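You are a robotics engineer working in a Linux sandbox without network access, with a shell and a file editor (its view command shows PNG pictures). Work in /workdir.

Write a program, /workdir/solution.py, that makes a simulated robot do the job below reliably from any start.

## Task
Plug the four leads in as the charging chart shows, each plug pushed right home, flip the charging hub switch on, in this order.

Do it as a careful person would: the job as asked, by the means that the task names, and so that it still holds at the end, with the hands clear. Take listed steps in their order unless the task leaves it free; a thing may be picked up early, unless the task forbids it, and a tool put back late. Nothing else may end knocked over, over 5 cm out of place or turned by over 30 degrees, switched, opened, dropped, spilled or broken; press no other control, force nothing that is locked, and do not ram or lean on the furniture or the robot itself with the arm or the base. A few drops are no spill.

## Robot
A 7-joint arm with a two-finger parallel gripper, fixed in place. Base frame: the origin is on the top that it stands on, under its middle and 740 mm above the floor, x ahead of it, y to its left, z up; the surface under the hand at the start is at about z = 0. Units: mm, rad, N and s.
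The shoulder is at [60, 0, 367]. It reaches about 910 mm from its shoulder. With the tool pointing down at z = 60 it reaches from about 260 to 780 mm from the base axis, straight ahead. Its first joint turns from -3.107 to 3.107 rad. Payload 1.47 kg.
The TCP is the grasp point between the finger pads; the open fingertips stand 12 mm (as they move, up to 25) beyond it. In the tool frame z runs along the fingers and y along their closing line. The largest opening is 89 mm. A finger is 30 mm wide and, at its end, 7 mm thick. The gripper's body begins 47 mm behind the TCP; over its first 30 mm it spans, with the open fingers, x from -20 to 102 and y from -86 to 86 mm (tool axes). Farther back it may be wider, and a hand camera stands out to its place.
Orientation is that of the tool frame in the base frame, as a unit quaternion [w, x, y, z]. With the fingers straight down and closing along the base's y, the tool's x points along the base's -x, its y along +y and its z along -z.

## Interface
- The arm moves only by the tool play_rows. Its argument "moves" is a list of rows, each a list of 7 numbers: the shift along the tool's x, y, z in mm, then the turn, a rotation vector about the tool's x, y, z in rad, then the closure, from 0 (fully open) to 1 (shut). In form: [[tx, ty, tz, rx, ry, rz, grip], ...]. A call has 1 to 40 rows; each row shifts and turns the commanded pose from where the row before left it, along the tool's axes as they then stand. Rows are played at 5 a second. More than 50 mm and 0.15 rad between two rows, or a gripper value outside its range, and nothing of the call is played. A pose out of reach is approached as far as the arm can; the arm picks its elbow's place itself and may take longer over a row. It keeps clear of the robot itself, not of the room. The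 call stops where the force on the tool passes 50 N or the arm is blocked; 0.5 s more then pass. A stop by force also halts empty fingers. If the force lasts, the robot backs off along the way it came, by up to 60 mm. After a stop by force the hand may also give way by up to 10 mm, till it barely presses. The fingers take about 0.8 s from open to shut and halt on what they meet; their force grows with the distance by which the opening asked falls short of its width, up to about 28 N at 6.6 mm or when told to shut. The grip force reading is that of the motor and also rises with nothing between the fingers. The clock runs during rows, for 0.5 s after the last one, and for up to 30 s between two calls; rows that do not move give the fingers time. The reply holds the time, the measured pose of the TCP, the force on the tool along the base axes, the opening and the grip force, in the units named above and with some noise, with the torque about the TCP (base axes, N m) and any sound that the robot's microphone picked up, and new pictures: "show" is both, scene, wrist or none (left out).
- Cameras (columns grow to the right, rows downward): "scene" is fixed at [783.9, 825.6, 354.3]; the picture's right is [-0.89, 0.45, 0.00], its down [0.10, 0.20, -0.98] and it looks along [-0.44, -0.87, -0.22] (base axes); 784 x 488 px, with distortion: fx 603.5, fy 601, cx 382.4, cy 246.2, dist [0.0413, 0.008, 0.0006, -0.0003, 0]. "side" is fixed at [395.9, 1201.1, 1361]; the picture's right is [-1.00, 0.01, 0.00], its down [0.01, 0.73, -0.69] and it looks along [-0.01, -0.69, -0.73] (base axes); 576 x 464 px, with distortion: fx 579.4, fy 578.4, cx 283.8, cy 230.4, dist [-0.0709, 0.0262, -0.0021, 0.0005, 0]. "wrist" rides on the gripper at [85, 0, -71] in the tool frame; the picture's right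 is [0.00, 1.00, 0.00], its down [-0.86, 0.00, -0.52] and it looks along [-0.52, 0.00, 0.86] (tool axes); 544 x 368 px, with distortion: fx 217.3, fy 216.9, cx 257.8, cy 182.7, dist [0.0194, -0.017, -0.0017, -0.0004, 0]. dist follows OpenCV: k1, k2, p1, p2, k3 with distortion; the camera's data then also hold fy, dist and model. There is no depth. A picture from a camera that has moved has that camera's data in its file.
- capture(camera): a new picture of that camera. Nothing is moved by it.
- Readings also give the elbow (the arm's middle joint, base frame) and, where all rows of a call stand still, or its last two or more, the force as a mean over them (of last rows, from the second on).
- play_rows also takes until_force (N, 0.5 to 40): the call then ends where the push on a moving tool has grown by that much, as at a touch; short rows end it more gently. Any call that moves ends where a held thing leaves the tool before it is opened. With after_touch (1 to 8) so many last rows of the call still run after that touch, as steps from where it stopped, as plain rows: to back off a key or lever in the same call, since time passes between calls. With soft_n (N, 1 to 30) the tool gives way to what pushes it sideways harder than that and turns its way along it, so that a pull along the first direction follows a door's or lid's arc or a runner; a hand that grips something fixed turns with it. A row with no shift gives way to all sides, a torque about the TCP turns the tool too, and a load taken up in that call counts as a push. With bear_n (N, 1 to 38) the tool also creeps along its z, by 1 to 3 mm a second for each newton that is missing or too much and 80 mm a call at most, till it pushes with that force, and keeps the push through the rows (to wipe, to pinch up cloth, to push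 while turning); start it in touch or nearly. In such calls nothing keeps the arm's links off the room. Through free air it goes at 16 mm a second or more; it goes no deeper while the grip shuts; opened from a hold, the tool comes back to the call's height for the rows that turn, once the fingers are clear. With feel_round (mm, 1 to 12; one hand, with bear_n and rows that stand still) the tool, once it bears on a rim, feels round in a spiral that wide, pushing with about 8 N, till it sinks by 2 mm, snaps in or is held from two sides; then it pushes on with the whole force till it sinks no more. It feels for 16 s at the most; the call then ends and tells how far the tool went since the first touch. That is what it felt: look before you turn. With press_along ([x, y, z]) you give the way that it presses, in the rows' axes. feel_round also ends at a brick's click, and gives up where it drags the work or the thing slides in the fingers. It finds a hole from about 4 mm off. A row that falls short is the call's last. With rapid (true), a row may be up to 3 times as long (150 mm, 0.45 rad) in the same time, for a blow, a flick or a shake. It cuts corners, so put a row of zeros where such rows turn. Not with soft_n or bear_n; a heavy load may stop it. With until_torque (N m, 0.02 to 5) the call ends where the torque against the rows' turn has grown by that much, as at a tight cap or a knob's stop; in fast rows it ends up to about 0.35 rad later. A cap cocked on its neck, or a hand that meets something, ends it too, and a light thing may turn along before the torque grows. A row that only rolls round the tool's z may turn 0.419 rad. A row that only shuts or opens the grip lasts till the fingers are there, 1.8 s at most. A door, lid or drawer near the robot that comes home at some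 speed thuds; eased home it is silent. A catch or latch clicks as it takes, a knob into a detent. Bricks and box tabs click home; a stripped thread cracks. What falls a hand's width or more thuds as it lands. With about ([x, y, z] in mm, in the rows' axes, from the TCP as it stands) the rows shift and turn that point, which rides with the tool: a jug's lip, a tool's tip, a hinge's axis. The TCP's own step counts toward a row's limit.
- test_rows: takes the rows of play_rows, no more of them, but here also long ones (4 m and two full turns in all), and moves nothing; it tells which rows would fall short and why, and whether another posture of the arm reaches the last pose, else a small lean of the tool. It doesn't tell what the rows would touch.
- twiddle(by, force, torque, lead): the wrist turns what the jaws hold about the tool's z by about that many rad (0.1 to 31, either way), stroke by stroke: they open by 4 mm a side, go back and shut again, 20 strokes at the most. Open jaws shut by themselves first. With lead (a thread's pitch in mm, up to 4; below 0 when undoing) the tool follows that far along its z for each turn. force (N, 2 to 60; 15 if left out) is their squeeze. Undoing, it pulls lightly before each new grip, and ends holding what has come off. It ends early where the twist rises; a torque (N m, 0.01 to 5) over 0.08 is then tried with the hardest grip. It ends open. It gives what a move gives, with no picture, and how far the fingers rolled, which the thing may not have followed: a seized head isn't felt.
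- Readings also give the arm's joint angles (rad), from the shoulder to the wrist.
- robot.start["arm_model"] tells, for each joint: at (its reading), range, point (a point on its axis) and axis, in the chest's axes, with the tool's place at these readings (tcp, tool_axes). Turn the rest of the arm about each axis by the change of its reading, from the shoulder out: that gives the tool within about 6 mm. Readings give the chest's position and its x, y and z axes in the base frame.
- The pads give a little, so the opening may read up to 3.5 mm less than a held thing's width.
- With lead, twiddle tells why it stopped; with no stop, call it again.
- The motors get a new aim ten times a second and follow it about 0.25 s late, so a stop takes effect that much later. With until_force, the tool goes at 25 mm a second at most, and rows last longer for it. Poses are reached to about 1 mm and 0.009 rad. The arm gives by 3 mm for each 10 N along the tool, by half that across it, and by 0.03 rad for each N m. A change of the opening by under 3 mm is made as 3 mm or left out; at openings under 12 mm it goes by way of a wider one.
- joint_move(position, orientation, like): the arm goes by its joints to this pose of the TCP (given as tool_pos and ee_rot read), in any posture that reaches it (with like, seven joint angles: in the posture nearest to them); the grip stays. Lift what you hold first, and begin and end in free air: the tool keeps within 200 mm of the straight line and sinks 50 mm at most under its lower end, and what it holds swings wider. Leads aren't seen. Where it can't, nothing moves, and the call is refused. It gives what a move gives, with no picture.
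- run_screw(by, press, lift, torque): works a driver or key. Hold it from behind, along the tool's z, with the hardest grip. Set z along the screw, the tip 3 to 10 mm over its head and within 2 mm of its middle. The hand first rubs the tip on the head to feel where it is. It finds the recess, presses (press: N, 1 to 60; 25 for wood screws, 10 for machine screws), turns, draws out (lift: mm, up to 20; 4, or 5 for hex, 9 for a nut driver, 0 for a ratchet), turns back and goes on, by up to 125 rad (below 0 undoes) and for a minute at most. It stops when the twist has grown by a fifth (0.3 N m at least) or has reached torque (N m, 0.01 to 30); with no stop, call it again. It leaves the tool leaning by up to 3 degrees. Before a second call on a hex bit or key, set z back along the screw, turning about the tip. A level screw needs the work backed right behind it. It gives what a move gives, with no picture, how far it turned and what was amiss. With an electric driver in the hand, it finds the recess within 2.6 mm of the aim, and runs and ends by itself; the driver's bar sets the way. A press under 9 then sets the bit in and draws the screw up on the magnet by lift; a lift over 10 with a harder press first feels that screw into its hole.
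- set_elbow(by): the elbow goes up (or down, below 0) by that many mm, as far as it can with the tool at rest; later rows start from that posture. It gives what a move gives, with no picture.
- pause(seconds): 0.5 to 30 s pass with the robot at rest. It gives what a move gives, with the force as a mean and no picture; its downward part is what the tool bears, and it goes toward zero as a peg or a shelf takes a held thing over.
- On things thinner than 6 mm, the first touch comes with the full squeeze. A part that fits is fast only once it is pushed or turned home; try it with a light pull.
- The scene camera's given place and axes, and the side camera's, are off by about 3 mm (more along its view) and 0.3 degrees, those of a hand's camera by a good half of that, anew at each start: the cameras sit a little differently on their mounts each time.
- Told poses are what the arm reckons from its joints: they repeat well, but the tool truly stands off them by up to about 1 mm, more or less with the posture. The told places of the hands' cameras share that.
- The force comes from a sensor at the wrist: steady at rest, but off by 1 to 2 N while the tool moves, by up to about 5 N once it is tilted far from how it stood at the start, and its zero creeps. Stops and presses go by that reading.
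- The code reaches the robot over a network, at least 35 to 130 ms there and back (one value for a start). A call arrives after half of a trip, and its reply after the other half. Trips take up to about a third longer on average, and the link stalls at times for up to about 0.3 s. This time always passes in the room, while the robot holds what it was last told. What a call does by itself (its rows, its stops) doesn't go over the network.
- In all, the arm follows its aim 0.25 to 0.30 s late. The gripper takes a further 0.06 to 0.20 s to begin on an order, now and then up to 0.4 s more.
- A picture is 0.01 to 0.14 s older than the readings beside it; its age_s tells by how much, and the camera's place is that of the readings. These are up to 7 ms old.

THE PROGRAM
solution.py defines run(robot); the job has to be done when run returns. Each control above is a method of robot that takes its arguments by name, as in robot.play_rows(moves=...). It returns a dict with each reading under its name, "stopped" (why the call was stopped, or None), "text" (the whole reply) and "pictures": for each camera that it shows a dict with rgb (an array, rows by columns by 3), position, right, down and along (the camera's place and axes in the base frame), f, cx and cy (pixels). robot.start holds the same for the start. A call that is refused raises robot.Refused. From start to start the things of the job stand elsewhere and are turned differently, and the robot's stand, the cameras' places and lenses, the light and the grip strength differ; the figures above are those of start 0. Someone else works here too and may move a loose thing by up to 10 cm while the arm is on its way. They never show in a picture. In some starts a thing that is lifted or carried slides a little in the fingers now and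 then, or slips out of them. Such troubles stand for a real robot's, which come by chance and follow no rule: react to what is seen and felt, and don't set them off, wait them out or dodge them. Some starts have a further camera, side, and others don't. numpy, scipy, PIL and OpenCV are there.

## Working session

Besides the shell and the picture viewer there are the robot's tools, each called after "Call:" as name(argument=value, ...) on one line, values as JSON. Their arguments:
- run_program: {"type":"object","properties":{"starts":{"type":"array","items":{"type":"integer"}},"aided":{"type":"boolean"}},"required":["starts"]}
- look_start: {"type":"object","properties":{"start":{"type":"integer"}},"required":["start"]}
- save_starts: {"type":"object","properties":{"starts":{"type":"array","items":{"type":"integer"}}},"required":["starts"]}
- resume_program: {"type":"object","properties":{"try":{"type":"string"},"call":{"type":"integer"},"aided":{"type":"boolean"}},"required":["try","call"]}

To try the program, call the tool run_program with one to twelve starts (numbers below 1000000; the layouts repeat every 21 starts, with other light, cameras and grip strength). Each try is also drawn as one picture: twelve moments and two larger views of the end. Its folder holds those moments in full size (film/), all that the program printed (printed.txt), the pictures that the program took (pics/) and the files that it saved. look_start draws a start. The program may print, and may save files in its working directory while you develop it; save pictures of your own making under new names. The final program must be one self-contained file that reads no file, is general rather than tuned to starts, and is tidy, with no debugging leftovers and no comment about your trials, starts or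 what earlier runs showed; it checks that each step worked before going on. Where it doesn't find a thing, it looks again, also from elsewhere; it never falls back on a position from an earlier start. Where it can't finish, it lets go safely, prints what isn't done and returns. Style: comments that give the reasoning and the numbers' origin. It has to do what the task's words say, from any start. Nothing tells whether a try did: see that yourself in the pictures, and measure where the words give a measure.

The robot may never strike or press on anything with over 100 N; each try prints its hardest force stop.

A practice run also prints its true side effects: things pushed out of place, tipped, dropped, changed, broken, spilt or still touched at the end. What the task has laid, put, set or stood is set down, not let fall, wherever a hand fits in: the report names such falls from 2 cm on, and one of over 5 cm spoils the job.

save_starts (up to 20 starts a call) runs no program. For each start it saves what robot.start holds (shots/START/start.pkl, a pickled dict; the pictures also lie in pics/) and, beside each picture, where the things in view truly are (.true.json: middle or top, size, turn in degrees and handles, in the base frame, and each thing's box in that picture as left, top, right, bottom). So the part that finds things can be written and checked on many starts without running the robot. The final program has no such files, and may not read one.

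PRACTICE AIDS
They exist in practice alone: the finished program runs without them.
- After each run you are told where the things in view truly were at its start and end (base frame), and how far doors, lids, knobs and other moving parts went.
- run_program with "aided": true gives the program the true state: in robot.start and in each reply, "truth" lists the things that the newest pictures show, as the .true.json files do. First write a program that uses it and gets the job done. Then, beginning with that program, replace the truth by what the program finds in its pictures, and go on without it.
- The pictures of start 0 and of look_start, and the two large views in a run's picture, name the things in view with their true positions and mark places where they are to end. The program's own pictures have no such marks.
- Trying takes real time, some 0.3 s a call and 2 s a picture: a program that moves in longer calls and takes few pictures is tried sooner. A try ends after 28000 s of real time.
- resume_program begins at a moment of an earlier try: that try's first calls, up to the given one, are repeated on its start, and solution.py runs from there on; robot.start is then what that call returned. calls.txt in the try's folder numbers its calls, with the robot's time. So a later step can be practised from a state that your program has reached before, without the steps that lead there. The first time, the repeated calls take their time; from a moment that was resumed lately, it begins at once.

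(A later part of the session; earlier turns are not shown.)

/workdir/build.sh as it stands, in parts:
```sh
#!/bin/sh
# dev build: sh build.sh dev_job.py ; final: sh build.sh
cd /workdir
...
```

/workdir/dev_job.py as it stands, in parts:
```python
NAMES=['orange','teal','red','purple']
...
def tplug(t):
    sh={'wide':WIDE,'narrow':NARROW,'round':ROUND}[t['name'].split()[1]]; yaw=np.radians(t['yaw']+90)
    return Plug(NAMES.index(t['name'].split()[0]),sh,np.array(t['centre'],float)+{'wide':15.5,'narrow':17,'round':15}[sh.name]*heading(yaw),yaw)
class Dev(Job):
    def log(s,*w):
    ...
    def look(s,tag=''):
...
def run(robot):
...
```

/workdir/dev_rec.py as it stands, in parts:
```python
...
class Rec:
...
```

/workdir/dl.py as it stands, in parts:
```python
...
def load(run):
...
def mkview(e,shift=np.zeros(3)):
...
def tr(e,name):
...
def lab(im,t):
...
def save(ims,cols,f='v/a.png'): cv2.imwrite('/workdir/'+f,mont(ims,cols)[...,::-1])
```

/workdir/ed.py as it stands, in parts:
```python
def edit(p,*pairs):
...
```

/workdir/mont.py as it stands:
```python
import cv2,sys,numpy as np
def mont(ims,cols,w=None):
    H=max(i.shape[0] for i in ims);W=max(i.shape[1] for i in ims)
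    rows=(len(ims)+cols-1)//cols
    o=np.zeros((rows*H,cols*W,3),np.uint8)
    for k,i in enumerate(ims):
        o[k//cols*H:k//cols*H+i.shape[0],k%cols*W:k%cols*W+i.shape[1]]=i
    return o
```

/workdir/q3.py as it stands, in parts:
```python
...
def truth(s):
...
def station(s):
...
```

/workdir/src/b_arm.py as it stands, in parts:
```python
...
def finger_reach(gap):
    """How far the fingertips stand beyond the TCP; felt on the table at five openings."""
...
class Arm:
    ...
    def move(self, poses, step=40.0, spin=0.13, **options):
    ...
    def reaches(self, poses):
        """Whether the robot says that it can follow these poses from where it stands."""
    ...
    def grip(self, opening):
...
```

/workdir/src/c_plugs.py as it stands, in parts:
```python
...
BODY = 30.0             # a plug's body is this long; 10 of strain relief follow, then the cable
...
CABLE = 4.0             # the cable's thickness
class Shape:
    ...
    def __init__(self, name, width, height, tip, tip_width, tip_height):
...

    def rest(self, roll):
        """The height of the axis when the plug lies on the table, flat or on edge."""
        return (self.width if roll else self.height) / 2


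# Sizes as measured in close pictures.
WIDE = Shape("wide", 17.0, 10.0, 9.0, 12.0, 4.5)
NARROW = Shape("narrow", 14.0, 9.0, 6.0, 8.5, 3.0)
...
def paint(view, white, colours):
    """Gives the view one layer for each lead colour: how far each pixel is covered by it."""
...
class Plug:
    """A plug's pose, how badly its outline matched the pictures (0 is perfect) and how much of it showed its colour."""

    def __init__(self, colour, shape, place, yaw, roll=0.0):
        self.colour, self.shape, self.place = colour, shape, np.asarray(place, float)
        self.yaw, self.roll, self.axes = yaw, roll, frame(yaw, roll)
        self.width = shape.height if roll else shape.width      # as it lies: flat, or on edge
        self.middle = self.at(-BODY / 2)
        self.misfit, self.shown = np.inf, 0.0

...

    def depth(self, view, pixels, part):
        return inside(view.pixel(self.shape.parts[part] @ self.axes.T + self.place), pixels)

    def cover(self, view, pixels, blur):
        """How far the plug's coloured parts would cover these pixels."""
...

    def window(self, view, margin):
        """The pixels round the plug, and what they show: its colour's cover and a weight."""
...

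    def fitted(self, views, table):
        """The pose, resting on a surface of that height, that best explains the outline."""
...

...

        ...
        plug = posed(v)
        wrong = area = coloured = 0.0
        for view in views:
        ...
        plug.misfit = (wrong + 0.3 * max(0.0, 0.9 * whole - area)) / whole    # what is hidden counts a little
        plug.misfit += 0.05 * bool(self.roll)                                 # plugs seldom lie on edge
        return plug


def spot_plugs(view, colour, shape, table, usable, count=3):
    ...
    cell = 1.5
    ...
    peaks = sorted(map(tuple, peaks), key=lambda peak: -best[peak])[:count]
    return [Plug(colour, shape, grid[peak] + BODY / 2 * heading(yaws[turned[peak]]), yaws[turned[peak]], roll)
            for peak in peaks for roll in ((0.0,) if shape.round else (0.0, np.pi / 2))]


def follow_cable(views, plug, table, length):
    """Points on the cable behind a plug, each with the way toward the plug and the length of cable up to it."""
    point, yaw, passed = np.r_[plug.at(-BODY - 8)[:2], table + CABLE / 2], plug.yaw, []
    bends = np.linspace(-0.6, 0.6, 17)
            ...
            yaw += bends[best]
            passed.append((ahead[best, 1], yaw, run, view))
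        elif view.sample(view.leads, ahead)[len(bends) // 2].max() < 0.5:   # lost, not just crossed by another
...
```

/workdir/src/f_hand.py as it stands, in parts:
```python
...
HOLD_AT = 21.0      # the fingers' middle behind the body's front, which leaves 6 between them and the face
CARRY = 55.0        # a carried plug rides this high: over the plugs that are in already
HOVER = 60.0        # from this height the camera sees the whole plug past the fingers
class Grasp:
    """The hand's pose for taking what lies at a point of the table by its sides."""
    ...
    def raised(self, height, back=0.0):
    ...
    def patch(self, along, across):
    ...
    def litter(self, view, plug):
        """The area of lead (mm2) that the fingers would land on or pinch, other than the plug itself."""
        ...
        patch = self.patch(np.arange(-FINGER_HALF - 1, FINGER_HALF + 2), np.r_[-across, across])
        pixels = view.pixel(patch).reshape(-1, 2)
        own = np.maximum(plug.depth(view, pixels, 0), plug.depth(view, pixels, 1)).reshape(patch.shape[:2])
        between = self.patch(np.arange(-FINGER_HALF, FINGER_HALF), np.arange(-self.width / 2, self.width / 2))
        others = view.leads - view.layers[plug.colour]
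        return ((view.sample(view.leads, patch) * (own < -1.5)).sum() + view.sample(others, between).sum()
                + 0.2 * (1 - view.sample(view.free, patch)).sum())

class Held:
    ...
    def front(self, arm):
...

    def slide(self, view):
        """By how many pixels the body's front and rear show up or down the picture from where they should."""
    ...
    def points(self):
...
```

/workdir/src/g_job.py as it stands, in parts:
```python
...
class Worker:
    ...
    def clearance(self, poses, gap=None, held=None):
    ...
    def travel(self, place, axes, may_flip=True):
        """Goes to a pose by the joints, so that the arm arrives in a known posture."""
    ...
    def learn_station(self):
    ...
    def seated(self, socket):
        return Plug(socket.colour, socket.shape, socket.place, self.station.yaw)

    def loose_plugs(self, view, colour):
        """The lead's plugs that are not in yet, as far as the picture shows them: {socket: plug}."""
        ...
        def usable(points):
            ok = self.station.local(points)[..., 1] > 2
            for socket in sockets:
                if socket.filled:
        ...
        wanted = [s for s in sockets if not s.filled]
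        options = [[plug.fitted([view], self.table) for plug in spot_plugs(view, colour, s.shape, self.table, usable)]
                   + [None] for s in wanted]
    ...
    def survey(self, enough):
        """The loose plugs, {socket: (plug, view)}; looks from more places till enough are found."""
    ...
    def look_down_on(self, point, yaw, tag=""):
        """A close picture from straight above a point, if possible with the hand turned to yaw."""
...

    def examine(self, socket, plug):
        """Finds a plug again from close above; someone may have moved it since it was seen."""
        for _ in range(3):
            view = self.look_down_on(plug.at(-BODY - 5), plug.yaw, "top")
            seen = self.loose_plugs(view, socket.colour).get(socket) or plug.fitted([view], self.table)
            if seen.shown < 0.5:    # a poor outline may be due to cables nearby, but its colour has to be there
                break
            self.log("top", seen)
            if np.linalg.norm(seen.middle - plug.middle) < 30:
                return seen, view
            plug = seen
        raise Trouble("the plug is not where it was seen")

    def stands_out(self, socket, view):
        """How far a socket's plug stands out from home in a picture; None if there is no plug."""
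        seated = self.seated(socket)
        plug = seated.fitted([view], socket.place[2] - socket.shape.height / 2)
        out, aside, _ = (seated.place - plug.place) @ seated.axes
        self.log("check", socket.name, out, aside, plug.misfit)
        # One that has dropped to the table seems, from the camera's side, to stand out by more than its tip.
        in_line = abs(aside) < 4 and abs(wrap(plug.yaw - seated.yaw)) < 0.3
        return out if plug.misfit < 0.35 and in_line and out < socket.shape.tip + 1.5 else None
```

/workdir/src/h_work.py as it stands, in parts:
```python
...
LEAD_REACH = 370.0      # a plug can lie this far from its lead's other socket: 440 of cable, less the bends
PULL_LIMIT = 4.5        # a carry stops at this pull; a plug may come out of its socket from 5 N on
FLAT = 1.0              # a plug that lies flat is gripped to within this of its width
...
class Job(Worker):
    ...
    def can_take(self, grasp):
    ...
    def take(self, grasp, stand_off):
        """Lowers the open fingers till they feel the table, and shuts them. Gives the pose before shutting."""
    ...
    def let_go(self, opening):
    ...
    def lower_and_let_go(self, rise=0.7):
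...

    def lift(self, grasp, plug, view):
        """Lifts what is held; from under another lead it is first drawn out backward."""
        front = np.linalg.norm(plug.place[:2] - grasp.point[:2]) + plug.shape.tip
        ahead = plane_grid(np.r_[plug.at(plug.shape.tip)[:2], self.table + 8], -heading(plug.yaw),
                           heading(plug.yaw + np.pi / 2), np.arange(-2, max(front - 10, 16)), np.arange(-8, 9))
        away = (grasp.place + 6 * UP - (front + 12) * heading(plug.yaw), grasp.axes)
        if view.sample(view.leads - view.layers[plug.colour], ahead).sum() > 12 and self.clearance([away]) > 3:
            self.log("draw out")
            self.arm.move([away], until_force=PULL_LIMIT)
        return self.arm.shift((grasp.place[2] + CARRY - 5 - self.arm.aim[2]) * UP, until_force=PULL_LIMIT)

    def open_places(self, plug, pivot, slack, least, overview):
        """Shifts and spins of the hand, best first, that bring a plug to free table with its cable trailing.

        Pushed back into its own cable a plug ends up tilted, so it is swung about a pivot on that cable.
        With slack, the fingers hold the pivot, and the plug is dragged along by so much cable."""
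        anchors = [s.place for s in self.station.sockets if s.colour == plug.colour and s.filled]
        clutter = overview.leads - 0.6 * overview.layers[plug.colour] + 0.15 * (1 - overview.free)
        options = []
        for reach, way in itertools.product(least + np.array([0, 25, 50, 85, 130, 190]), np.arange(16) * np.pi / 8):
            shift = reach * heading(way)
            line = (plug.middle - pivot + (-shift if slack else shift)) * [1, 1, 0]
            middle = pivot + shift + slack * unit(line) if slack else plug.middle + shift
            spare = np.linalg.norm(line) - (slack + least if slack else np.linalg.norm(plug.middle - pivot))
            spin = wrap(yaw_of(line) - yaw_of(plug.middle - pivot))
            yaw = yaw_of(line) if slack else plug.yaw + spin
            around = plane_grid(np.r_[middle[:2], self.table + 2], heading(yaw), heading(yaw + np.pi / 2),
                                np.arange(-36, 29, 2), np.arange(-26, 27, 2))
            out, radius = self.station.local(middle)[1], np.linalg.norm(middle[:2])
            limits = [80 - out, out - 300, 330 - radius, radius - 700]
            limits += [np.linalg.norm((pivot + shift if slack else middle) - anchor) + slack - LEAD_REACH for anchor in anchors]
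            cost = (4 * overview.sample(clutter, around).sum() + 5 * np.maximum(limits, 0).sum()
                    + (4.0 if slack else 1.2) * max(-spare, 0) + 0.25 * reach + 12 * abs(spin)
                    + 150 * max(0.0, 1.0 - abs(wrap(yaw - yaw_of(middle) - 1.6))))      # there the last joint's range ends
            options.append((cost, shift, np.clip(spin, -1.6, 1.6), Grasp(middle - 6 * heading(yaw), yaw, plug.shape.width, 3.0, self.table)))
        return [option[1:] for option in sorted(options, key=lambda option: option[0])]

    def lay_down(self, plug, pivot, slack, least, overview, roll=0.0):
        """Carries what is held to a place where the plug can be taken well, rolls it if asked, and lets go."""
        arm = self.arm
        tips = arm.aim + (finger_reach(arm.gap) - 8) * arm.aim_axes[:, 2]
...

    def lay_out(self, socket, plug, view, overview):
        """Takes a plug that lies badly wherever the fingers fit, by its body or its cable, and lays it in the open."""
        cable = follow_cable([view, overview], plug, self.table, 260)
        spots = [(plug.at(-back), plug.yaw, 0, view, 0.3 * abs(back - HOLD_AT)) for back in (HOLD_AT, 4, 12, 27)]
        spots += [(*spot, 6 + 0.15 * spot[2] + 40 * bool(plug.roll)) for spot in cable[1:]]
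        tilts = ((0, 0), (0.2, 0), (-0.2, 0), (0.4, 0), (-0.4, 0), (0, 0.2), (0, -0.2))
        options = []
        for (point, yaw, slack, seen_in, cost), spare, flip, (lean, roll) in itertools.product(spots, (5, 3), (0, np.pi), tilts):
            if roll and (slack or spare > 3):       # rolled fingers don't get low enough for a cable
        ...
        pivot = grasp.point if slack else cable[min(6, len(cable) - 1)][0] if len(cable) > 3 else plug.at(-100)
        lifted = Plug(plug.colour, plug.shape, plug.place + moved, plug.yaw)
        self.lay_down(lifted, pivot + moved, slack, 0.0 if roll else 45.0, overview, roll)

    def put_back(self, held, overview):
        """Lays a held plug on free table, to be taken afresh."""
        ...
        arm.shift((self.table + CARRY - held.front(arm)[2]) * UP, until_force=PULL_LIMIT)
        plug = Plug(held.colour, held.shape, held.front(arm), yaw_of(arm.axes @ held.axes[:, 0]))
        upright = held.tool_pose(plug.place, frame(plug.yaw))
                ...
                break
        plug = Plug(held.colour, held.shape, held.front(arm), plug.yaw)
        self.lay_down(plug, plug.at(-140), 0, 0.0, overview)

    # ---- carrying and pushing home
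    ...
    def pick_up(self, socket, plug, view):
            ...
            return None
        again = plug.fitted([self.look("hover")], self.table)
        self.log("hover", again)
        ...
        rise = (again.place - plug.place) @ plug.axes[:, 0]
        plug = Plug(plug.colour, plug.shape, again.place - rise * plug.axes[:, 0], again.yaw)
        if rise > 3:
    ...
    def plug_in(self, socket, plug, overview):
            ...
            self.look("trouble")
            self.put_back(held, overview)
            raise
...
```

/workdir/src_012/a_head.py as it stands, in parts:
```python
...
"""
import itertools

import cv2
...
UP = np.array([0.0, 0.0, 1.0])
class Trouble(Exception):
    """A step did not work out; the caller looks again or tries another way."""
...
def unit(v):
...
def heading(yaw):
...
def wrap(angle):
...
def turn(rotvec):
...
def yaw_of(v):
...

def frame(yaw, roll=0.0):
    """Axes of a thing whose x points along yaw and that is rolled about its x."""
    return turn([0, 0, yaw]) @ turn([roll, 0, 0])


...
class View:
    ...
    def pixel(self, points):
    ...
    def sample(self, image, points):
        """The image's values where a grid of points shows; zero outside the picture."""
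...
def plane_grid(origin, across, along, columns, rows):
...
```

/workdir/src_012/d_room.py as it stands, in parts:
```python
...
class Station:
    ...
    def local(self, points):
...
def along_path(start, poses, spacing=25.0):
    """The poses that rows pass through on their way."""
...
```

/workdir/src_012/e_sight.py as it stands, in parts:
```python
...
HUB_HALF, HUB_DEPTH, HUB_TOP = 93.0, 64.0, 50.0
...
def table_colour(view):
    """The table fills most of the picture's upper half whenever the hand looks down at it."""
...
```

View /workdir/v/a.png

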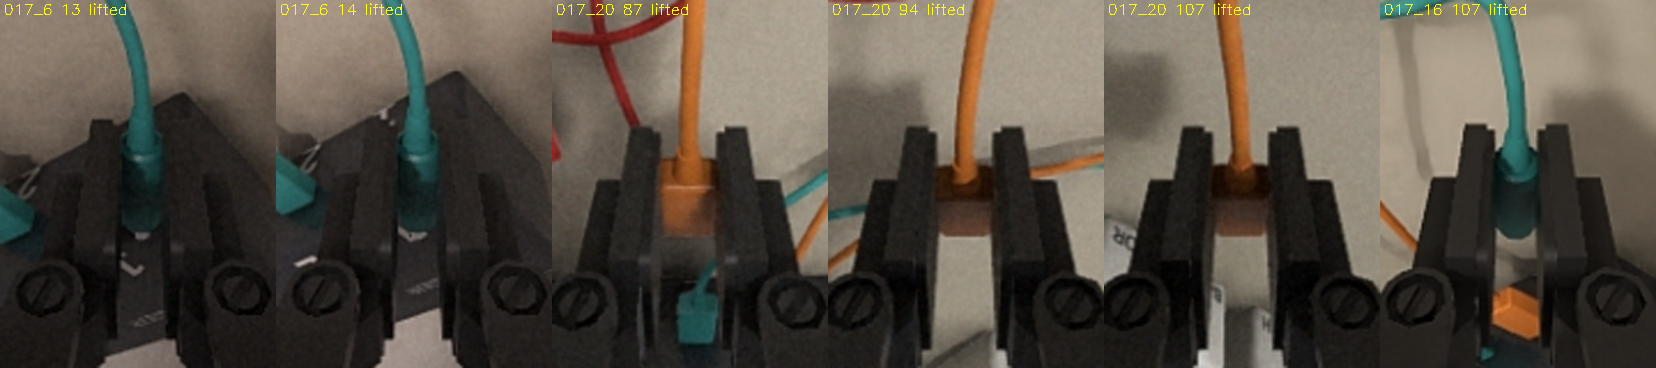

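```bash
cd /workdir && cat > st2.py <<'E'
import glob,re,sys,numpy as np
S={'wide':(17,10),'narrow':(14,9),'round':(11,11)}
for d in sorted(sum([glob.glob(f'runs/{r}_*') for r in sys.argv[1:]],[])):
    ep={}
    for l in open(d+'/dev.txt'):
        m=re.search(r' top <(\w+) (\w+) .*tilt (-?\d+) z \[(-?\d+), (-?\d+)\]',l)
        if m:
            w,h=S[m[2]]; t=90-int(m[3]); ext=int(m[5])-int(m[4])-(50 if m[2]=='round' else 47)*abs(np.sin(np.radians(t)))
            c='f' if m[2]=='round' or ext<h+1.6 else 'E' if abs(ext-w)<0.8 else 'C'
            ep.setdefault(m[1]+m[2][0],[]).append(c+(str(t) if abs(t)>4 else ''))
    print(d[5:],{k:' '.join(v) for k,v in ep.items() if any(x!='f' for x in v)})
E
python3 st2.py 010 011 012 015 017
```

```text
010_start0 {}
010_start1 {}
010_start5 {}
011_start0 {}
012_start1 {}
012_start19 {}
012_start5 {}
012_start7 {}
015_start16 {}
015_start20 {}
015_start5 {}
015_start6 {}
017_start16 {}
017_start20 {}
017_start5 {}
017_start6 {}
```

```bash
cd /workdir && grep -h " top " runs/017_start20/dev.txt | head -2; grep -h " top " runs/012_start5/dev.txt | head -2; sed -i 's/tilt (-?\\d+) z \\\[(-?\\d+), (-?\\d+)\\\]/tilt (-?[\\d.]+) z \\[(-?[\\d.]+), (-?[\\d.]+)\\]/; s/t=90-int(m\[3\]); ext=int(m\[5\])-int(m\[4\])/t=90-int(float(m[3])); ext=float(m[5])-float(m[4])/' st2.py; python3 st2.py 010 011 012 015 017
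```

```text
  22   27.6 top <teal wide [94. 81.] yaw -100 mis 0.02 | err [ 0.5 -0.1  0. ] tilt 90 z [0.0, 10.0]>
  53   63.5 top <teal round [116.  30.] yaw -55 mis 0.02 | err [ 1.2 -0.5 -0.5] tilt 90 z [0.0, 11.0]>
  19   28.9 top <teal round [139.  89.] yaw -101 mis 0.03 | err [ 0.1  0.8 -0.5] tilt 90 z [0.0, 11.0]>
  67   77.2 top <teal wide [120. 128.] yaw -106 mis 0.02 | err [-0.2  0.4 -0. ] tilt 90 z [0.0, 10.0]>
010_start0 {'purplew': 'f f C C C C C C', 'redn': 'f f5'}
010_start1 {}
010_start5 {'redw': 'f C24 C C C'}
011_start0 {}
012_start1 {}
012_start19 {}
012_start5 {}
012_start7 {'tealr': 'f f5 f f f'}
015_start16 {'orangew': 'f f f C E E', 'purpler': 'f f f7 f9'}
015_start20 {'redn': 'f f12 f12 f12 f12 f12 f12 f12 f12 f12 f12 f12 f12 f12 f12 f12 f12 f12 f12 f12 f12 f12 f12'}
015_start5 {}
015_start6 {}
017_start16 {'tealr': 'f f f f f f f f f f f f f f f f f f f f f f f f f f f f f f f f5 f8'}
017_start20 {'redn': 'f f f C C E11 C C E E E', 'orangen': 'f9 f7 f11 C8 f f13 C16 f f15 f'}
017_start5 {}
017_start6 {}
```

```bash
cd /workdir && cat > sv.py <<'E'
# sv.py RUN PLUGNAME [from to] : the survey before each attempt at that plug
from dl import *
import re
ims=[]
for a in sys.argv[1:]:
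    run,name,*rg=a.split(':'); d='runs/'+run.replace('_','_start'); L=load(d); last=None; I=[]
    for l in open(d+'/dev.txt'):
        w=l.split()
        if len(w)>4 and w[2]=='pic' and w[4]=='survey' and (last is None or fresh): last=int(w[3]); fresh=False
        if len(w)>3 and w[2]=='next':
            fresh=True
            if name in l.split('{')[0]: I.append(last)
    for i in (I[int(rg[0]):int(rg[1])] if rg else I): ims.append(lab(cv2.resize(L[i]['pic']['rgb'][0:230,60:460],None,fx=1.4,fy=1.4,interpolation=cv2.INTER_CUBIC),f'{run} {i}'))
save(ims,3)
E
grep -h " next " runs/010_start0/dev.txt runs/010_start5/dev.txt | cut -c12-30 | tr '\n' ' '; python3 sv.py 010_0:4:1:4 010_5:3:0:3 015_16:port1:2:5
```

```text
 next night {'port1  next port4 {'port1  next port4 {'port1  next port4 {'port1  next port4 {'port1  next face {'port1'  next tooth {'port1  next port3 {'port1  next face {'port1'  next baby {'port1'  next port1 {'port1  next port1 {'port1  next port2 {'port2  next tooth {'tooth  next port4 {'port4  next port4 {'port4  next port4 {'port4  next port4 {'port4  next night {'port1  next port4 {'port1  next tooth {'port1  next port2 {'port1  next tooth {'port1  next tooth {'port1  next tooth {'port1  next port1 {'port1  next baby {'baby':  next baby {'baby':  next tooth {'baby'  next face {'baby':  next baby {'baby':  next port3 {'tooth  next port3 {'tooth  next port3 {'tooth  next port3 {'tooth  next port3 {'tooth 
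```

View /workdir/v/a.png

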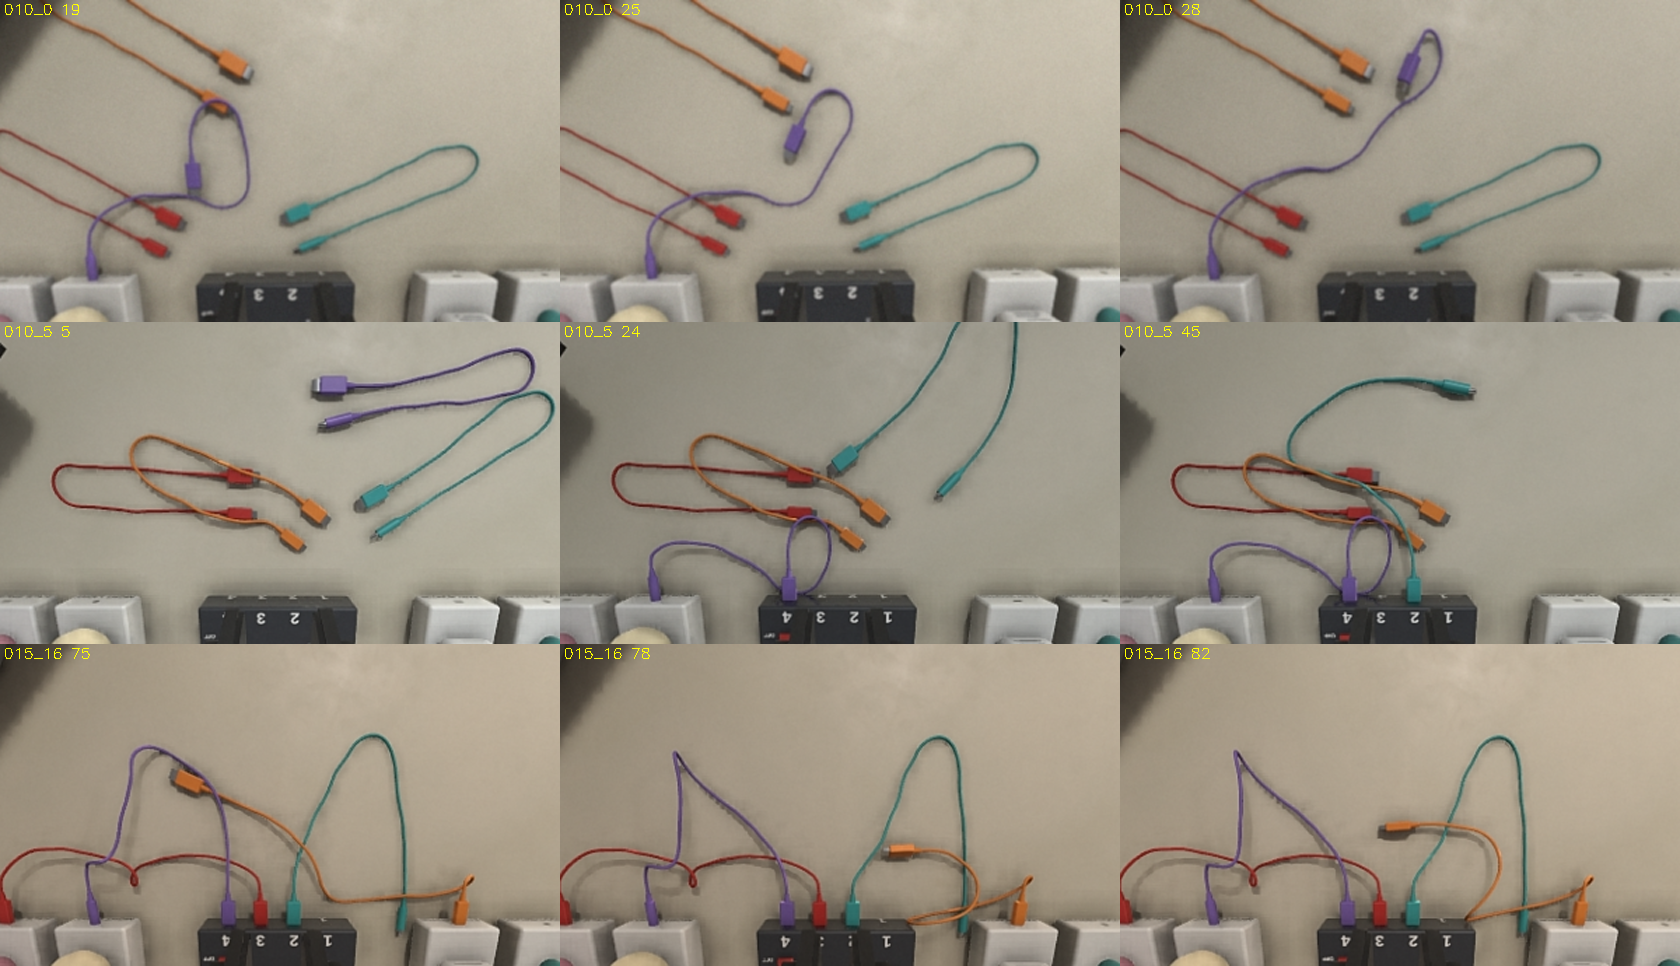

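```bash
cd /workdir && rm -rf src_017 && cp -r src src_017
python3 - <<'E'
from ed import edit
edit('src/a_head.py',
('''def frame(yaw, roll=0.0):
    """Axes of a thing whose x points along yaw and that is rolled about its x."""
    return turn([0, 0, yaw]) @ turn([roll, 0, 0])
''','''def frame(yaw, roll=0.0, dip=0.0):
    """Axes of a thing whose x points along yaw, dips below the level, and is what it is rolled about."""
    return turn([0, 0, yaw]) @ turn([0, dip, 0]) @ turn([roll, 0, 0])
'''))
edit('src/c_plugs.py',
(('''    def rest(self, roll):''','''# Sizes as measured'''),'''    def rest(self, roll=0.0, dip=0.0):
        """The height of the body's middle when the plug lies on the table, so tilted."""
        return -((np.concatenate(self.parts) + [BODY / 2, 0, 0]) @ frame(0, roll, dip)[2]).min()


'''),
(('''    def __init__(self, colour, shape, place, yaw, roll=0.0):''','''    def depth(self, view'''),'''    def __init__(self, colour, shape, middle, yaw, roll=0.0, dip=0.0):
        self.colour, self.shape, self.middle = colour, shape, np.asarray(middle, float)
        self.yaw, self.roll, self.dip, self.axes = yaw, roll, dip, frame(yaw, roll, dip)
        self.place = self.middle + BODY / 2 * self.axes[:, 0]
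        self.width = np.ptp(shape.parts[0] @ frame(0, roll)[1])     # as it lies
        self.misfit, self.shown = np.inf, 0.0

    def at(self, x):
        return self.place + x * self.axes[:, 0]

    def moved(self, by):
        return Plug(self.colour, self.shape, self.middle + by, self.yaw, self.roll, self.dip)

'''),
(('''    def fitted(self, views, table):''','''        wrong = area = coloured'''),'''    def fitted(self, views, free=(0, 1, 3)):
        """The pose that best explains the outline; of x, y, z, yaw, roll and dip only the free ones change."""
        free, first = list(free), np.r_[self.middle, self.yaw, self.roll, self.dip]
        scale = np.array([1, 1, 1, 0.05, 0.15, 0.05])[free]

        def posed(steps):
            v = first.copy()
            v[free] += steps * scale
            return Plug(self.colour, self.shape, v[:3], *v[3:])

        def misses(steps, windows, blur):
            plug = posed(steps)
            parts = [(plug.cover(view, pixels, blur) - own) * weight for view, (pixels, own, weight) in zip(views, windows)]
            return np.concatenate(parts + [0.02 * steps])       # a weak pull toward the first guess

        steps = np.zeros(len(free))
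        for margin, blur in ((7, 1.8), (4, 0.8)):
            windows = [posed(steps).window(view, margin) for view in views]
            steps = least_squares(misses, steps, args=(windows, blur), max_nfev=12, ftol=1e-3).x
        plug = posed(steps)
'''),
('''        plug.misfit += 0.05 * bool(self.roll)                                 # plugs seldom lie on edge
        return plug
''','''        plug.misfit += 0.05 * abs(np.sin(plug.roll))                          # plugs seldom lie on edge
        return plug

    def measured(self, views, table):
        """The whole pose, from pictures taken to either side: a bent cable may tip a plug up or roll it."""
        rolls, free = ((0.0,), (0, 1, 2, 3, 5)) if self.shape.round else ((0.0, 0.8, -0.8, np.pi / 2), range(6))
        guesses = [Plug(self.colour, self.shape, np.r_[self.middle[:2], table + self.shape.rest(roll)], self.yaw, roll) for roll in rolls]
        return min((guess.fitted(views, free) for guess in guesses), key=lambda plug: plug.misfit)
'''),
('''    return [Plug(colour, shape, grid[peak] + BODY / 2 * heading(yaws[turned[peak]]), yaws[turned[peak]], roll)
''','''    return [Plug(colour, shape, np.r_[grid[peak][:2], table + shape.rest(roll)], yaws[turned[peak]], roll)
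'''))
edit('src/g_job.py',
('''Plug(socket.colour, socket.shape, socket.place, self.station.yaw)''','''Plug(socket.colour, socket.shape, socket.place - BODY / 2 * self.station.inward, self.station.yaw)'''),
('''            ok = self.station.local(points)[..., 1] > 2
''','''            left, out, _ = np.moveaxis(self.station.local(points), -1, 0)
            off_docks = np.min([np.abs(left - self.station.local(dock.place)[0]) for dock in self.station.docks], 0)
            ok = (out > 2) | ((out > -50) & (np.abs(left) > HUB_HALF) & (off_docks > 42))     # or in a gap of the row
'''),
('''plug.fitted([view], self.table) for plug in spot_plugs''','''plug.fitted([view]) for plug in spot_plugs'''),
(('''    def examine(self, socket, plug):''','''    def stands_out'''),'''    def examine(self, socket, plug):
        """Finds a plug again from close above; someone may have moved it since it was seen."""
        for _ in range(3):
            view = self.look_down_on(plug.at(-BODY - 5), plug.yaw, "top")
            seen = min(filter(None, (self.loose_plugs(view, socket.colour).get(socket), plug.fitted([view]))),
                       key=lambda seen: seen.misfit + 0.1 * (np.linalg.norm(seen.middle - plug.middle) > 30))
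            if seen.shown < 0.5:    # a poor outline may be due to cables nearby, but its colour has to be there
                break
            self.log("top", seen)
            if np.linalg.norm(seen.middle - plug.middle) < 30:
                return self.measure(seen, view), view
            plug = seen
        raise Trouble("the plug is not where it was seen")

    def measure(self, plug, view):
        """The plug's pose with its tilt, from two more pictures to either side of the one from above."""
        arm, views = self.arm, [view]
        place, axes = view.tool
        for side in (1, -1):
            for aside in (95, 60):
                pose = [(place + side * aside * heading(plug.yaw + np.pi / 2), axes)]
                if self.clearance(along_path((arm.aim, arm.aim_axes), pose)) > 8 and arm.reaches(pose):
                    arm.move(pose)
                    views.append(self.look("side"))
                    break
        if len(views) > 1:
            self.log("stereo", plug.measured(views, self.table))
        return plug

'''),
('''seated.fitted([view], socket.place[2] - socket.shape.height / 2)''','''seated.fitted([view])'''))
edit('src/h_work.py',
('''Plug(plug.colour, plug.shape, plug.place + moved, plug.yaw)''','''plug.moved(moved)'''),
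('''plug = Plug(held.colour, held.shape, held.front(arm), yaw_of(arm.axes @ held.axes[:, 0]))''','''plug = held.plug(arm)'''),
('''        plug = Plug(held.colour, held.shape, held.front(arm), plug.yaw)
''','''        plug = held.plug(arm)
'''),
('''plug.fitted([self.look("hover")], self.table)''','''plug.fitted([self.look("hover")])'''),
('''Plug(plug.colour, plug.shape, again.place - rise * plug.axes[:, 0], again.yaw)''','''again.moved(-rise * plug.axes[:, 0])'''))
edit('src/f_hand.py',
('''    def slide(self, view):''','''    def plug(self, arm):
        way = arm.axes @ self.axes[:, 0]
        return Plug(self.colour, self.shape, self.front(arm) - BODY / 2 * way, yaw_of(way))

    def slide(self, view):'''))
s=open('dev_job.py').read()
s=s.replace("{'wide':15.5,'narrow':17,'round':15}[sh.name]*heading(yaw),yaw)","({'wide':15.5,'narrow':17,'round':15}[sh.name]-15)*heading(yaw),yaw)")
s=s.replace("""mis {x.misfit:.2f}\"""","""mis {x.misfit:.2f}"+(f" roll {np.degrees(x.roll):.0f} dip {np.degrees(x.dip):.0f} up {x.middle[2]-x.shape.rest(x.roll,x.dip):.1f}" if x.roll or x.dip else '')+\"""")
open('dev_job.py','w').write(s)
E
grep -n "mis {" dev_job.py | cut -c1-420; grep -n "Plug(" src/*.py dev_job.py q7.py | cut -c1-170
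```

```text
12:                x=f"<{NAMES[x.colour]} {x.shape.name} {s.station.local(x.middle)[:2].round()} yaw {np.degrees(wrap(x.yaw)):.0f} mis {x.misfit:.2f}"+(f" roll {np.degrees(x.roll):.0f} dip {np.degrees(x.dip):.0f} up {x.middle[2]-x.shape.rest(x.roll,x.dip):.1f}" if x.roll or x.dip else '')+"+(f" | err {((x.place-tplug(t).place)@x.axes).round(1)} tilt {t['tilt']} z {t['foot_top_z']}>" if t else '>')
src/c_plugs.py:80:        return Plug(self.colour, self.shape, self.middle + by, self.yaw, self.roll, self.dip)
src/c_plugs.py:114:            return Plug(self.colour, self.shape, v[:3], *v[3:])
src/c_plugs.py:142:        guesses = [Plug(self.colour, self.shape, np.r_[self.middle[:2], table + self.shape.rest(roll)], self.yaw, roll) for roll in rolls]
src/c_plugs.py:170:    return [Plug(colour, shape, np.r_[grid[peak][:2], table + shape.rest(roll)], yaws[turned[peak]], roll)
src/f_hand.py:60:        return Plug(self.colour, self.shape, self.front(arm) - BODY / 2 * way, yaw_of(way))
src/g_job.py:186:        return Plug(socket.colour, socket.shape, socket.place - BODY / 2 * self.station.inward, self.station.yaw)
dev_job.py:5:    return Plug(NAMES.index(t['name'].split()[0]),sh,np.array(t['centre'],float)+({'wide':15.5,'narrow':17,'round':15}[sh.name]-15)*heading(yaw),yaw)
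q7.py:17:    if s==6: P.append(('E',Plug(1,WIDE,np.array([742,248,5.])+15*heading(np.radians(-148)),np.radians(-148))))
```

```bash
cd /workdir && python3 - <<'E'
from ed import edit
s=open('dev_job.py').read()
s=s.replace("""else '')+"+(f" | err""","""else '')+(f" | err""")
open('dev_job.py','w').write(s)
edit('src/h_work.py',
(('''    def lift(self, grasp, plug, view):''','''    def lay_out(self, socket'''),'''    def lift(self, grasp, plug, view):
        """Lifts what is held; from under a lead it is first drawn out backward."""
        front = np.linalg.norm(plug.place[:2] - grasp.point[:2]) + plug.shape.tip
        ahead = plane_grid(np.r_[plug.at(plug.shape.tip)[:2], self.table + 8], -heading(plug.yaw),
                           heading(plug.yaw + np.pi / 2), np.arange(-2, min(max(front - 10, 16), 36)), np.arange(-13, 14))
        away = (grasp.place + 6 * UP - (min(front, 45) + 12) * heading(plug.yaw), grasp.axes)
        if (view.sample(view.leads, ahead) * plug.beside(view, ahead)).sum() > 20 and self.clearance([away]) > 3:
            self.log("draw out")
            self.arm.move([away], until_force=PULL_LIMIT)
        return self.arm.shift((grasp.place[2] + CARRY - 5 - self.arm.aim[2]) * UP, until_force=PULL_LIMIT)

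    def anchor(self, socket):
        """The socket that holds the other end of this socket's lead; None while that end is loose."""
        return next((s for s in self.station.sockets if s.colour == socket.colour and s.filled and s is not socket), None)

    def open_places(self, socket, plug, pivot, by_cable, least, overview):
        """Shifts and spins of the hand, best first, that bring a plug to free table with its cable straight behind it.

        Pushed back into its own cable a plug ends up tilted, so it is drawn away from a pivot on that cable.
        By the cable, the fingers hold the pivot itself and the plug is dragged along behind."""
        station, anchor = self.station, self.anchor(socket)
        clutter = overview.leads - 0.6 * overview.layers[plug.colour] + 0.15 * (1 - overview.free)
        options = []
        for reach, way in itertools.product(least + np.array([0, 25, 50, 85, 130, 190, 260]), np.arange(16) * np.pi / 8):
            shift = reach * heading(way)
            line = (plug.middle - pivot.point + (-shift if by_cable else shift)) * [1, 1, 0]
            yaw = pivot.yaw + wrap(yaw_of(line) - pivot.yaw)
            if by_cable:
                middle, spin = pivot.point + shift + pivot.run * unit(line), yaw - pivot.yaw
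                slack, taut = 2 * (pivot.run + least - np.linalg.norm(line)), (pivot.point + shift, pivot.run)
            else:
                middle, spin = plug.middle + shift, yaw - plug.yaw
                slack, taut = pivot.run + 10 - np.linalg.norm(line), (middle, 0)
            around = plane_grid(np.r_[middle[:2], self.table + 2], heading(yaw), heading(yaw + np.pi / 2),
                                np.arange(-36, 29, 2), np.arange(-26, 27, 2))
            (left, out, _), radius = station.local(middle), np.linalg.norm(middle[:2])
            limits = [80 - out, out - 320, 330 - radius, radius - 700]
            if anchor:      # on its own socket's side of the anchor, the cable need not cross itself again
                start, end = station.local(anchor.place)[0], station.local(socket.place)[0]
                limits += [np.linalg.norm(taut[0] - anchor.place) + taut[1] - LEAD_REACH, 0.1 * (30 - np.sign(end - start) * (left - start))]
            cost = (4 * overview.sample(clutter, around).sum() + 5 * np.maximum(limits, 0).sum()
                    + 2 * max(slack, 0) + 0.2 * reach + 12 * abs(spin)
                    + 150 * max(0.0, 1.0 - abs(wrap(yaw - yaw_of(middle) - 1.6))))      # there the last joint's range ends
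            most = 1.6 if by_cable else 2.8
            options.append((cost, shift, np.clip(spin, -most, most), Grasp(middle - 6 * heading(yaw), yaw, plug.shape.width, 3.0, self.table)))
        return [option[1:] for option in sorted(options, key=lambda option: option[0])]

    def lay_down(self, socket, plug, pivot, by_cable, least, overview, roll=0.0):
        """Carries what is held to a place where the plug can be taken well, rolls it if asked, and lets go."""
        arm = self.arm
        tips = arm.aim + (finger_reach(arm.gap) - 8) * arm.aim_axes[:, 2]
        for shift, spin, next_grasp in self.open_places(socket, plug, pivot, by_cable, least, overview)[:50]:
            rolled = turn(spin * UP) @ turn(roll * heading(plug.yaw))
            over = tips + shift + rolled @ (arm.aim - tips)
            down = over - (tips[2] - self.table - 8 - 14 * abs(roll)) * UP
            # Coming down on a slope takes up the cable that was lifted, which would else arch behind the plug.
            poses = [(place, rolled @ arm.aim_axes) for place in (over - (0 if by_cable else 30) * heading(plug.yaw + spin), down + 12 * UP, down)]
            if (self.clearance(along_path((arm.aim, arm.aim_axes), poses)[1:]) > 2 and self.can_take(next_grasp)
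                    and arm.reaches(poses)):
                self.log("lay down", self.station.axes @ shift, spin, roll, pivot.run)
                arm.move(poses[:2], until_force=PULL_LIMIT)
                break
        else:
            self.log("no place", arm.joints, arm.why[:300])
        self.lower_and_let_go(0.7 + 4 * abs(roll))

'''),
('''        spots = [(plug.at(-back), plug.yaw, 0, view, 0.3 * abs(back - HOLD_AT)) for back in (HOLD_AT, 4, 12, 27)]
        spots += [(*spot, 6 + 0.15 * spot[2] + 40 * bool(plug.roll)) for spot in cable[1:]]
''','''        spots = [(Spot(plug.at(-back), plug.yaw, 0, view), 0.3 * abs(back - HOLD_AT)) for back in (HOLD_AT, 4, 12, 27)]
        spots += [(spot, 6 + 0.15 * spot.run + 40 * bool(plug.roll)) for spot in cable[1:]]
'''),
(('''        for (point, yaw, slack, seen_in, cost), spare''','''    def put_back'''),'''        for (spot, cost), spare, flip, (lean, roll) in itertools.product(spots, (5, 3), (0, np.pi), tilts):
            if roll and (spot.run or spare > 3):        # rolled fingers don't get low enough for a cable
                continue
            low_corner = -25 * lean * heading(spot.yaw + flip)      # leaning fingers pinch with that corner only
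            grasp = Grasp(spot.point - low_corner, spot.yaw + flip, CABLE if spot.run else plug.width, spare, self.table, lean, roll)
            cost += grasp.litter(spot.view, plug) + flip + 5 - spare + 15 * abs(lean) + 30 * abs(roll)
            cost += 15 * sum(np.linalg.norm(grasp.point - tried) < 12 for tried in socket.tried)
            options.append((cost, grasp, spot))
        options.sort(key=lambda option: option[0])
        cost, grasp, spot = next((option for option in options if self.can_take(option[1])), [None] * 3)
        if grasp is None:
            raise Trouble("the hand does not fit at the plug")
        self.log("lay out", cost, round(grasp.width), np.linalg.norm(grasp.point - plug.place))
        socket.tried.append(grasp.point)
        self.arm.opening = grasp.opening
        self.travel(*grasp.raised(HOVER))
        self.take(grasp, 7.0)
        start, gap, roll = self.arm.aim, self.arm.gap, 0.0
        if gap < 1.5:
            self.let_go(grasp.opening)
            raise Trouble("the fingers caught nothing")
        rolled = not spot.run and not plug.shape.round and 8 < gap and abs(gap - plug.shape.width) > FLAT
        if rolled:
            # On edge or cornerwise: a straightened cable rights it. If not, it is rolled over, each way in turn.
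            roll = (0.0, 0.7, -0.7)[socket.tumbles % 3]
            socket.tumbles += 1
        self.lift(grasp, plug, view)
        moved = (self.arm.aim - start) * [1, 1, 0]
        if spot.run:
            pivot = spot._replace(point=spot.point + moved)
        elif len(cable) > 3:
            pivot = min(cable, key=lambda spot: abs(spot.run - (190 if rolled else 100)))
        else:
            pivot = Spot(plug.at(-115), plug.yaw, 100, view)
        self.lay_down(socket, plug.moved(moved), pivot, bool(spot.run), 90.0 if rolled else 45.0, overview, roll)

'''),
('''    def put_back(self, held, overview):''','''    def put_back(self, socket, held, overview):'''),
('''        self.lay_down(plug, plug.at(-140), 0, 0.0, overview)
''','''        anchor = self.anchor(socket)
        behind = plug.at(-140) if anchor is None else (plug.at(-140) + anchor.place - 120 * self.station.inward) / 2
        line = (plug.middle - behind) * [1, 1, 0]
        pivot = Spot(behind, plug.yaw + wrap(yaw_of(line) - plug.yaw), np.linalg.norm(line), overview)
        self.lay_down(socket, plug, pivot, False, 0.0, overview)
'''),
('''self.put_back(held, overview)''','''self.put_back(socket, held, overview)'''))
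edit('src/c_plugs.py',
('''    def cover(self, view, pixels, blur):''','''    def beside(self, view, points):
        """Which points of a grid show clear of the plug."""
        pixels = view.pixel(points).reshape(-1, 2)
        return np.maximum(self.depth(view, pixels, 0), self.depth(view, pixels, 1)).reshape(points.shape[:2]) < -1.5

    def cover(self, view, pixels, blur):'''),
('''def follow_cable(views, plug, table, length):
    """Points on the cable behind a plug, each with the way toward the plug and the length of cable up to it."""
''','''# A point of a cable, its way toward the plug, the run of cable from the plug's middle, and a picture that shows it.
Spot = collections.namedtuple("Spot", "point yaw run view")


def follow_cable(views, plug, table, length):
    """Spots on the cable behind a plug."""
'''),
('''passed.append((ahead[best, 1], yaw, run, view))''','''passed.append(Spot(ahead[best, 1], yaw, run, view))'''))
edit('src/a_head.py',('import itertools\n','import collections\nimport itertools\n'))
edit('src/f_hand.py',
('''        pixels = view.pixel(patch).reshape(-1, 2)
        own = np.maximum(plug.depth(view, pixels, 0), plug.depth(view, pixels, 1)).reshape(patch.shape[:2])
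''',''),
('''(own < -1.5)''','''plug.beside(view, patch)'''))
E
cat > x4.py <<'E'
def run(robot):
    r=Rec(robot); j=Dev(r); a=j.arm
    try:
        j.learn_station(); st=j.station
        for s,n in zip(st.sockets,'port1 port2 port3 port4 baby tooth face night'.split()): s.name=n
        S={s.name:s for s in st.sockets}; a.grip(27)
        sw=r.truth['charging hub switch']['centre']; mode=int(sw[0]+sw[1])%2
        first,second=(S['port3'],S['face']) if mode else (S['night'],S['port4'])
        for k in range(4):
            if first.filled: break
            try:
                f=j.survey(lambda f: first in f); j.log('next',first.name); j.plug_in(first,*f[first])
            except Trouble as t: j.log('TROUBLE',t)
        for k in range(10):
            try:
                f=j.survey(lambda f: second in f); j.log('next',second.name); plug,over=f[second]
                plug,view=j.examine(second,plug)
                t=r.truth[f'{NAMES[plug.colour]} {plug.shape.name} plug']; ext=t['foot_top_z'][1]-t['foot_top_z'][0]-47*abs(np.cos(np.radians(t['tilt'])))
                g=Grasp(plug.at(-HOLD_AT),plug.yaw,plug.width,4,j.table)
                if ext>plug.shape.height+1.6 or not j.can_take(g) or g.litter(view,plug)>15: j.lay_out(second,plug,view,over); continue
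                second.tumbles=0
                a.opening=g.opening; j.travel(*g.raised(HOVER)); j.take(g,4); a.shift(50*UP,until_force=4.5)
                for back,sp in itertools.product((150,110,70),((0,1.2,-1.2),(1.2,-1.2,0),(-1.2,0,1.2))[k%3]):
                    p=(a.aim-back*heading(plug.yaw),turn(sp*UP)@a.aim_axes); q=(p[0]-50*UP,p[1])
                    if st.local(p[0])[1]>80 and j.clearance(along_path((a.aim,a.aim_axes),[p,q]))>5 and a.reaches([p,q]): j.log('BAD',back,sp); a.move([p],until_force=4.5); break
                j.lower_and_let_go()
            except Trouble as t: j.log('TROUBLE',t)
        f=j.survey(lambda f: second in f); j.examine(second,f[second][0])
    except Exception:
        import traceback; j.log(traceback.format_exc()); print('CRASH')
E
sh build.sh dev_job.py x4.py
cat > q8.py <<'E'
# offline smoke test of new code on logged pictures
from dl import *
import time
L=load('runs/017_start20')
def V(i):
    v=mkview(L[i],L[i]['extra']['shift']); paint(v,table_colour(mkview(L[0])),[.85*np.exp(1j*np.radians(25)),.67*np.exp(1j*np.radians(-173.6)),1.05*np.exp(1j*np.radians(-.6)),.51*np.exp(1j*np.radians(-107))]); return v
for a,b,name,c in((85,86,'orange narrow plug',0),(92,93,'orange narrow plug',0),(28,29,'red narrow plug',2),(81,82,'red narrow plug',2),(112,113,'red narrow plug',2)):
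    t=tr(L[a],name); p=Plug(c,NARROW,np.r_[t['centre'][:2],4.5],np.radians(t['yaw']+90+180*(a==112))).fitted([V(a)]); t0=time.time()
    m=p.measured([V(a),V(b)],0); print(a,t['tilt'],t['foot_top_z'],'|',round(p.misfit,2),round(m.misfit,2),np.degrees([m.roll,m.dip]).round(),m.middle[2].round(1),round(time.time()-t0,1))
E
python3 q8.py; cat q7.py | head -30
```

```text
85 77 [-1.0, 18.0] | 0.04 0.02 [1. 8.] 7.1 0.3
92 74 [-2.0, 22.0] | 0.07 0.03 [17. 12.] 8.4 0.3
28 90 [0.0, 9.0] | 0.01 0.03 [-1.  1.] 2.6 0.3
81 90 [0.0, 16.0] | 0.01 0.03 [3. 0.] 8.0 0.3
112 90 [0.0, 14.0] | 0.14 0.14 [ 2. -6.] 5.4 0.3
# offline: first grasp options for each initial plug
exec(open('q2.py').read().split('for s in range(21)')[0])
from q3 import truth,station
np.set_printoptions(precision=2)
def best(w,p,cab):
    spots=[(p.at(-b),p.yaw,0,.3*abs(b-21)) for b in (21,4,12,27)]+[(p.at(-b),p.yaw,b,6+.15*b) for b in cab]
    O=[]
    for (pt,yaw,sl,c),spare,flip,(lean,roll) in itertools.product(spots,(5,3),(0,np.pi),((0,0),(.2,0),(-.2,0),(.4,0),(-.4,0),(0,.2),(0,-.2))):
        if roll and (sl or spare>3): continue
        O.append((c+flip+5-spare+15*abs(lean)+30*abs(roll),Grasp(pt+25*lean*heading(yaw+flip),yaw+flip,4 if sl else p.width,spare,0,lean,roll),(sl,int(flip),lean,roll)))
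    O.sort(key=lambda o:o[0]); t=time.time()
    return next((o[2] for o in O if w.can_take(o[1])),None),round(time.time()-t,1)
for s in range(21):
    d=pickle.load(open(f'shots/{s}/start.pkl','rb')); T=station(s); t=truth(s)
    w=Job.__new__(Job); w.arm=MA(d); w.station=T; w.colours=[]; w.touches=[0]; o=[]
    P=[(n,tplug(t[n+' plug'])) for n in ('red narrow','red wide','teal round','teal wide','orange narrow','orange wide','purple round','purple wide') if n+' plug' in t]
    if s==6: P.append(('E',Plug(1,WIDE,np.array([742,248,5.])+15*heading(np.radians(-148)),np.radians(-148))))
    for n,p in P:
        g=Grasp(p.at(-21),p.yaw,p.shape.width,3,0)
        if not w.can_take(g): o.append(f"{n}{T.local(p.middle)[:2].round()}{best(w,p,range(53,150,10))}")
        else:
            j=w.arm.kinematics.posture(*g.raised(60))
            if j[5]<0 or j[6]>2: o.append(f"[{n} {'flip' if j[5]<0 else 'wrap'}]")
    print(s,*o)
```

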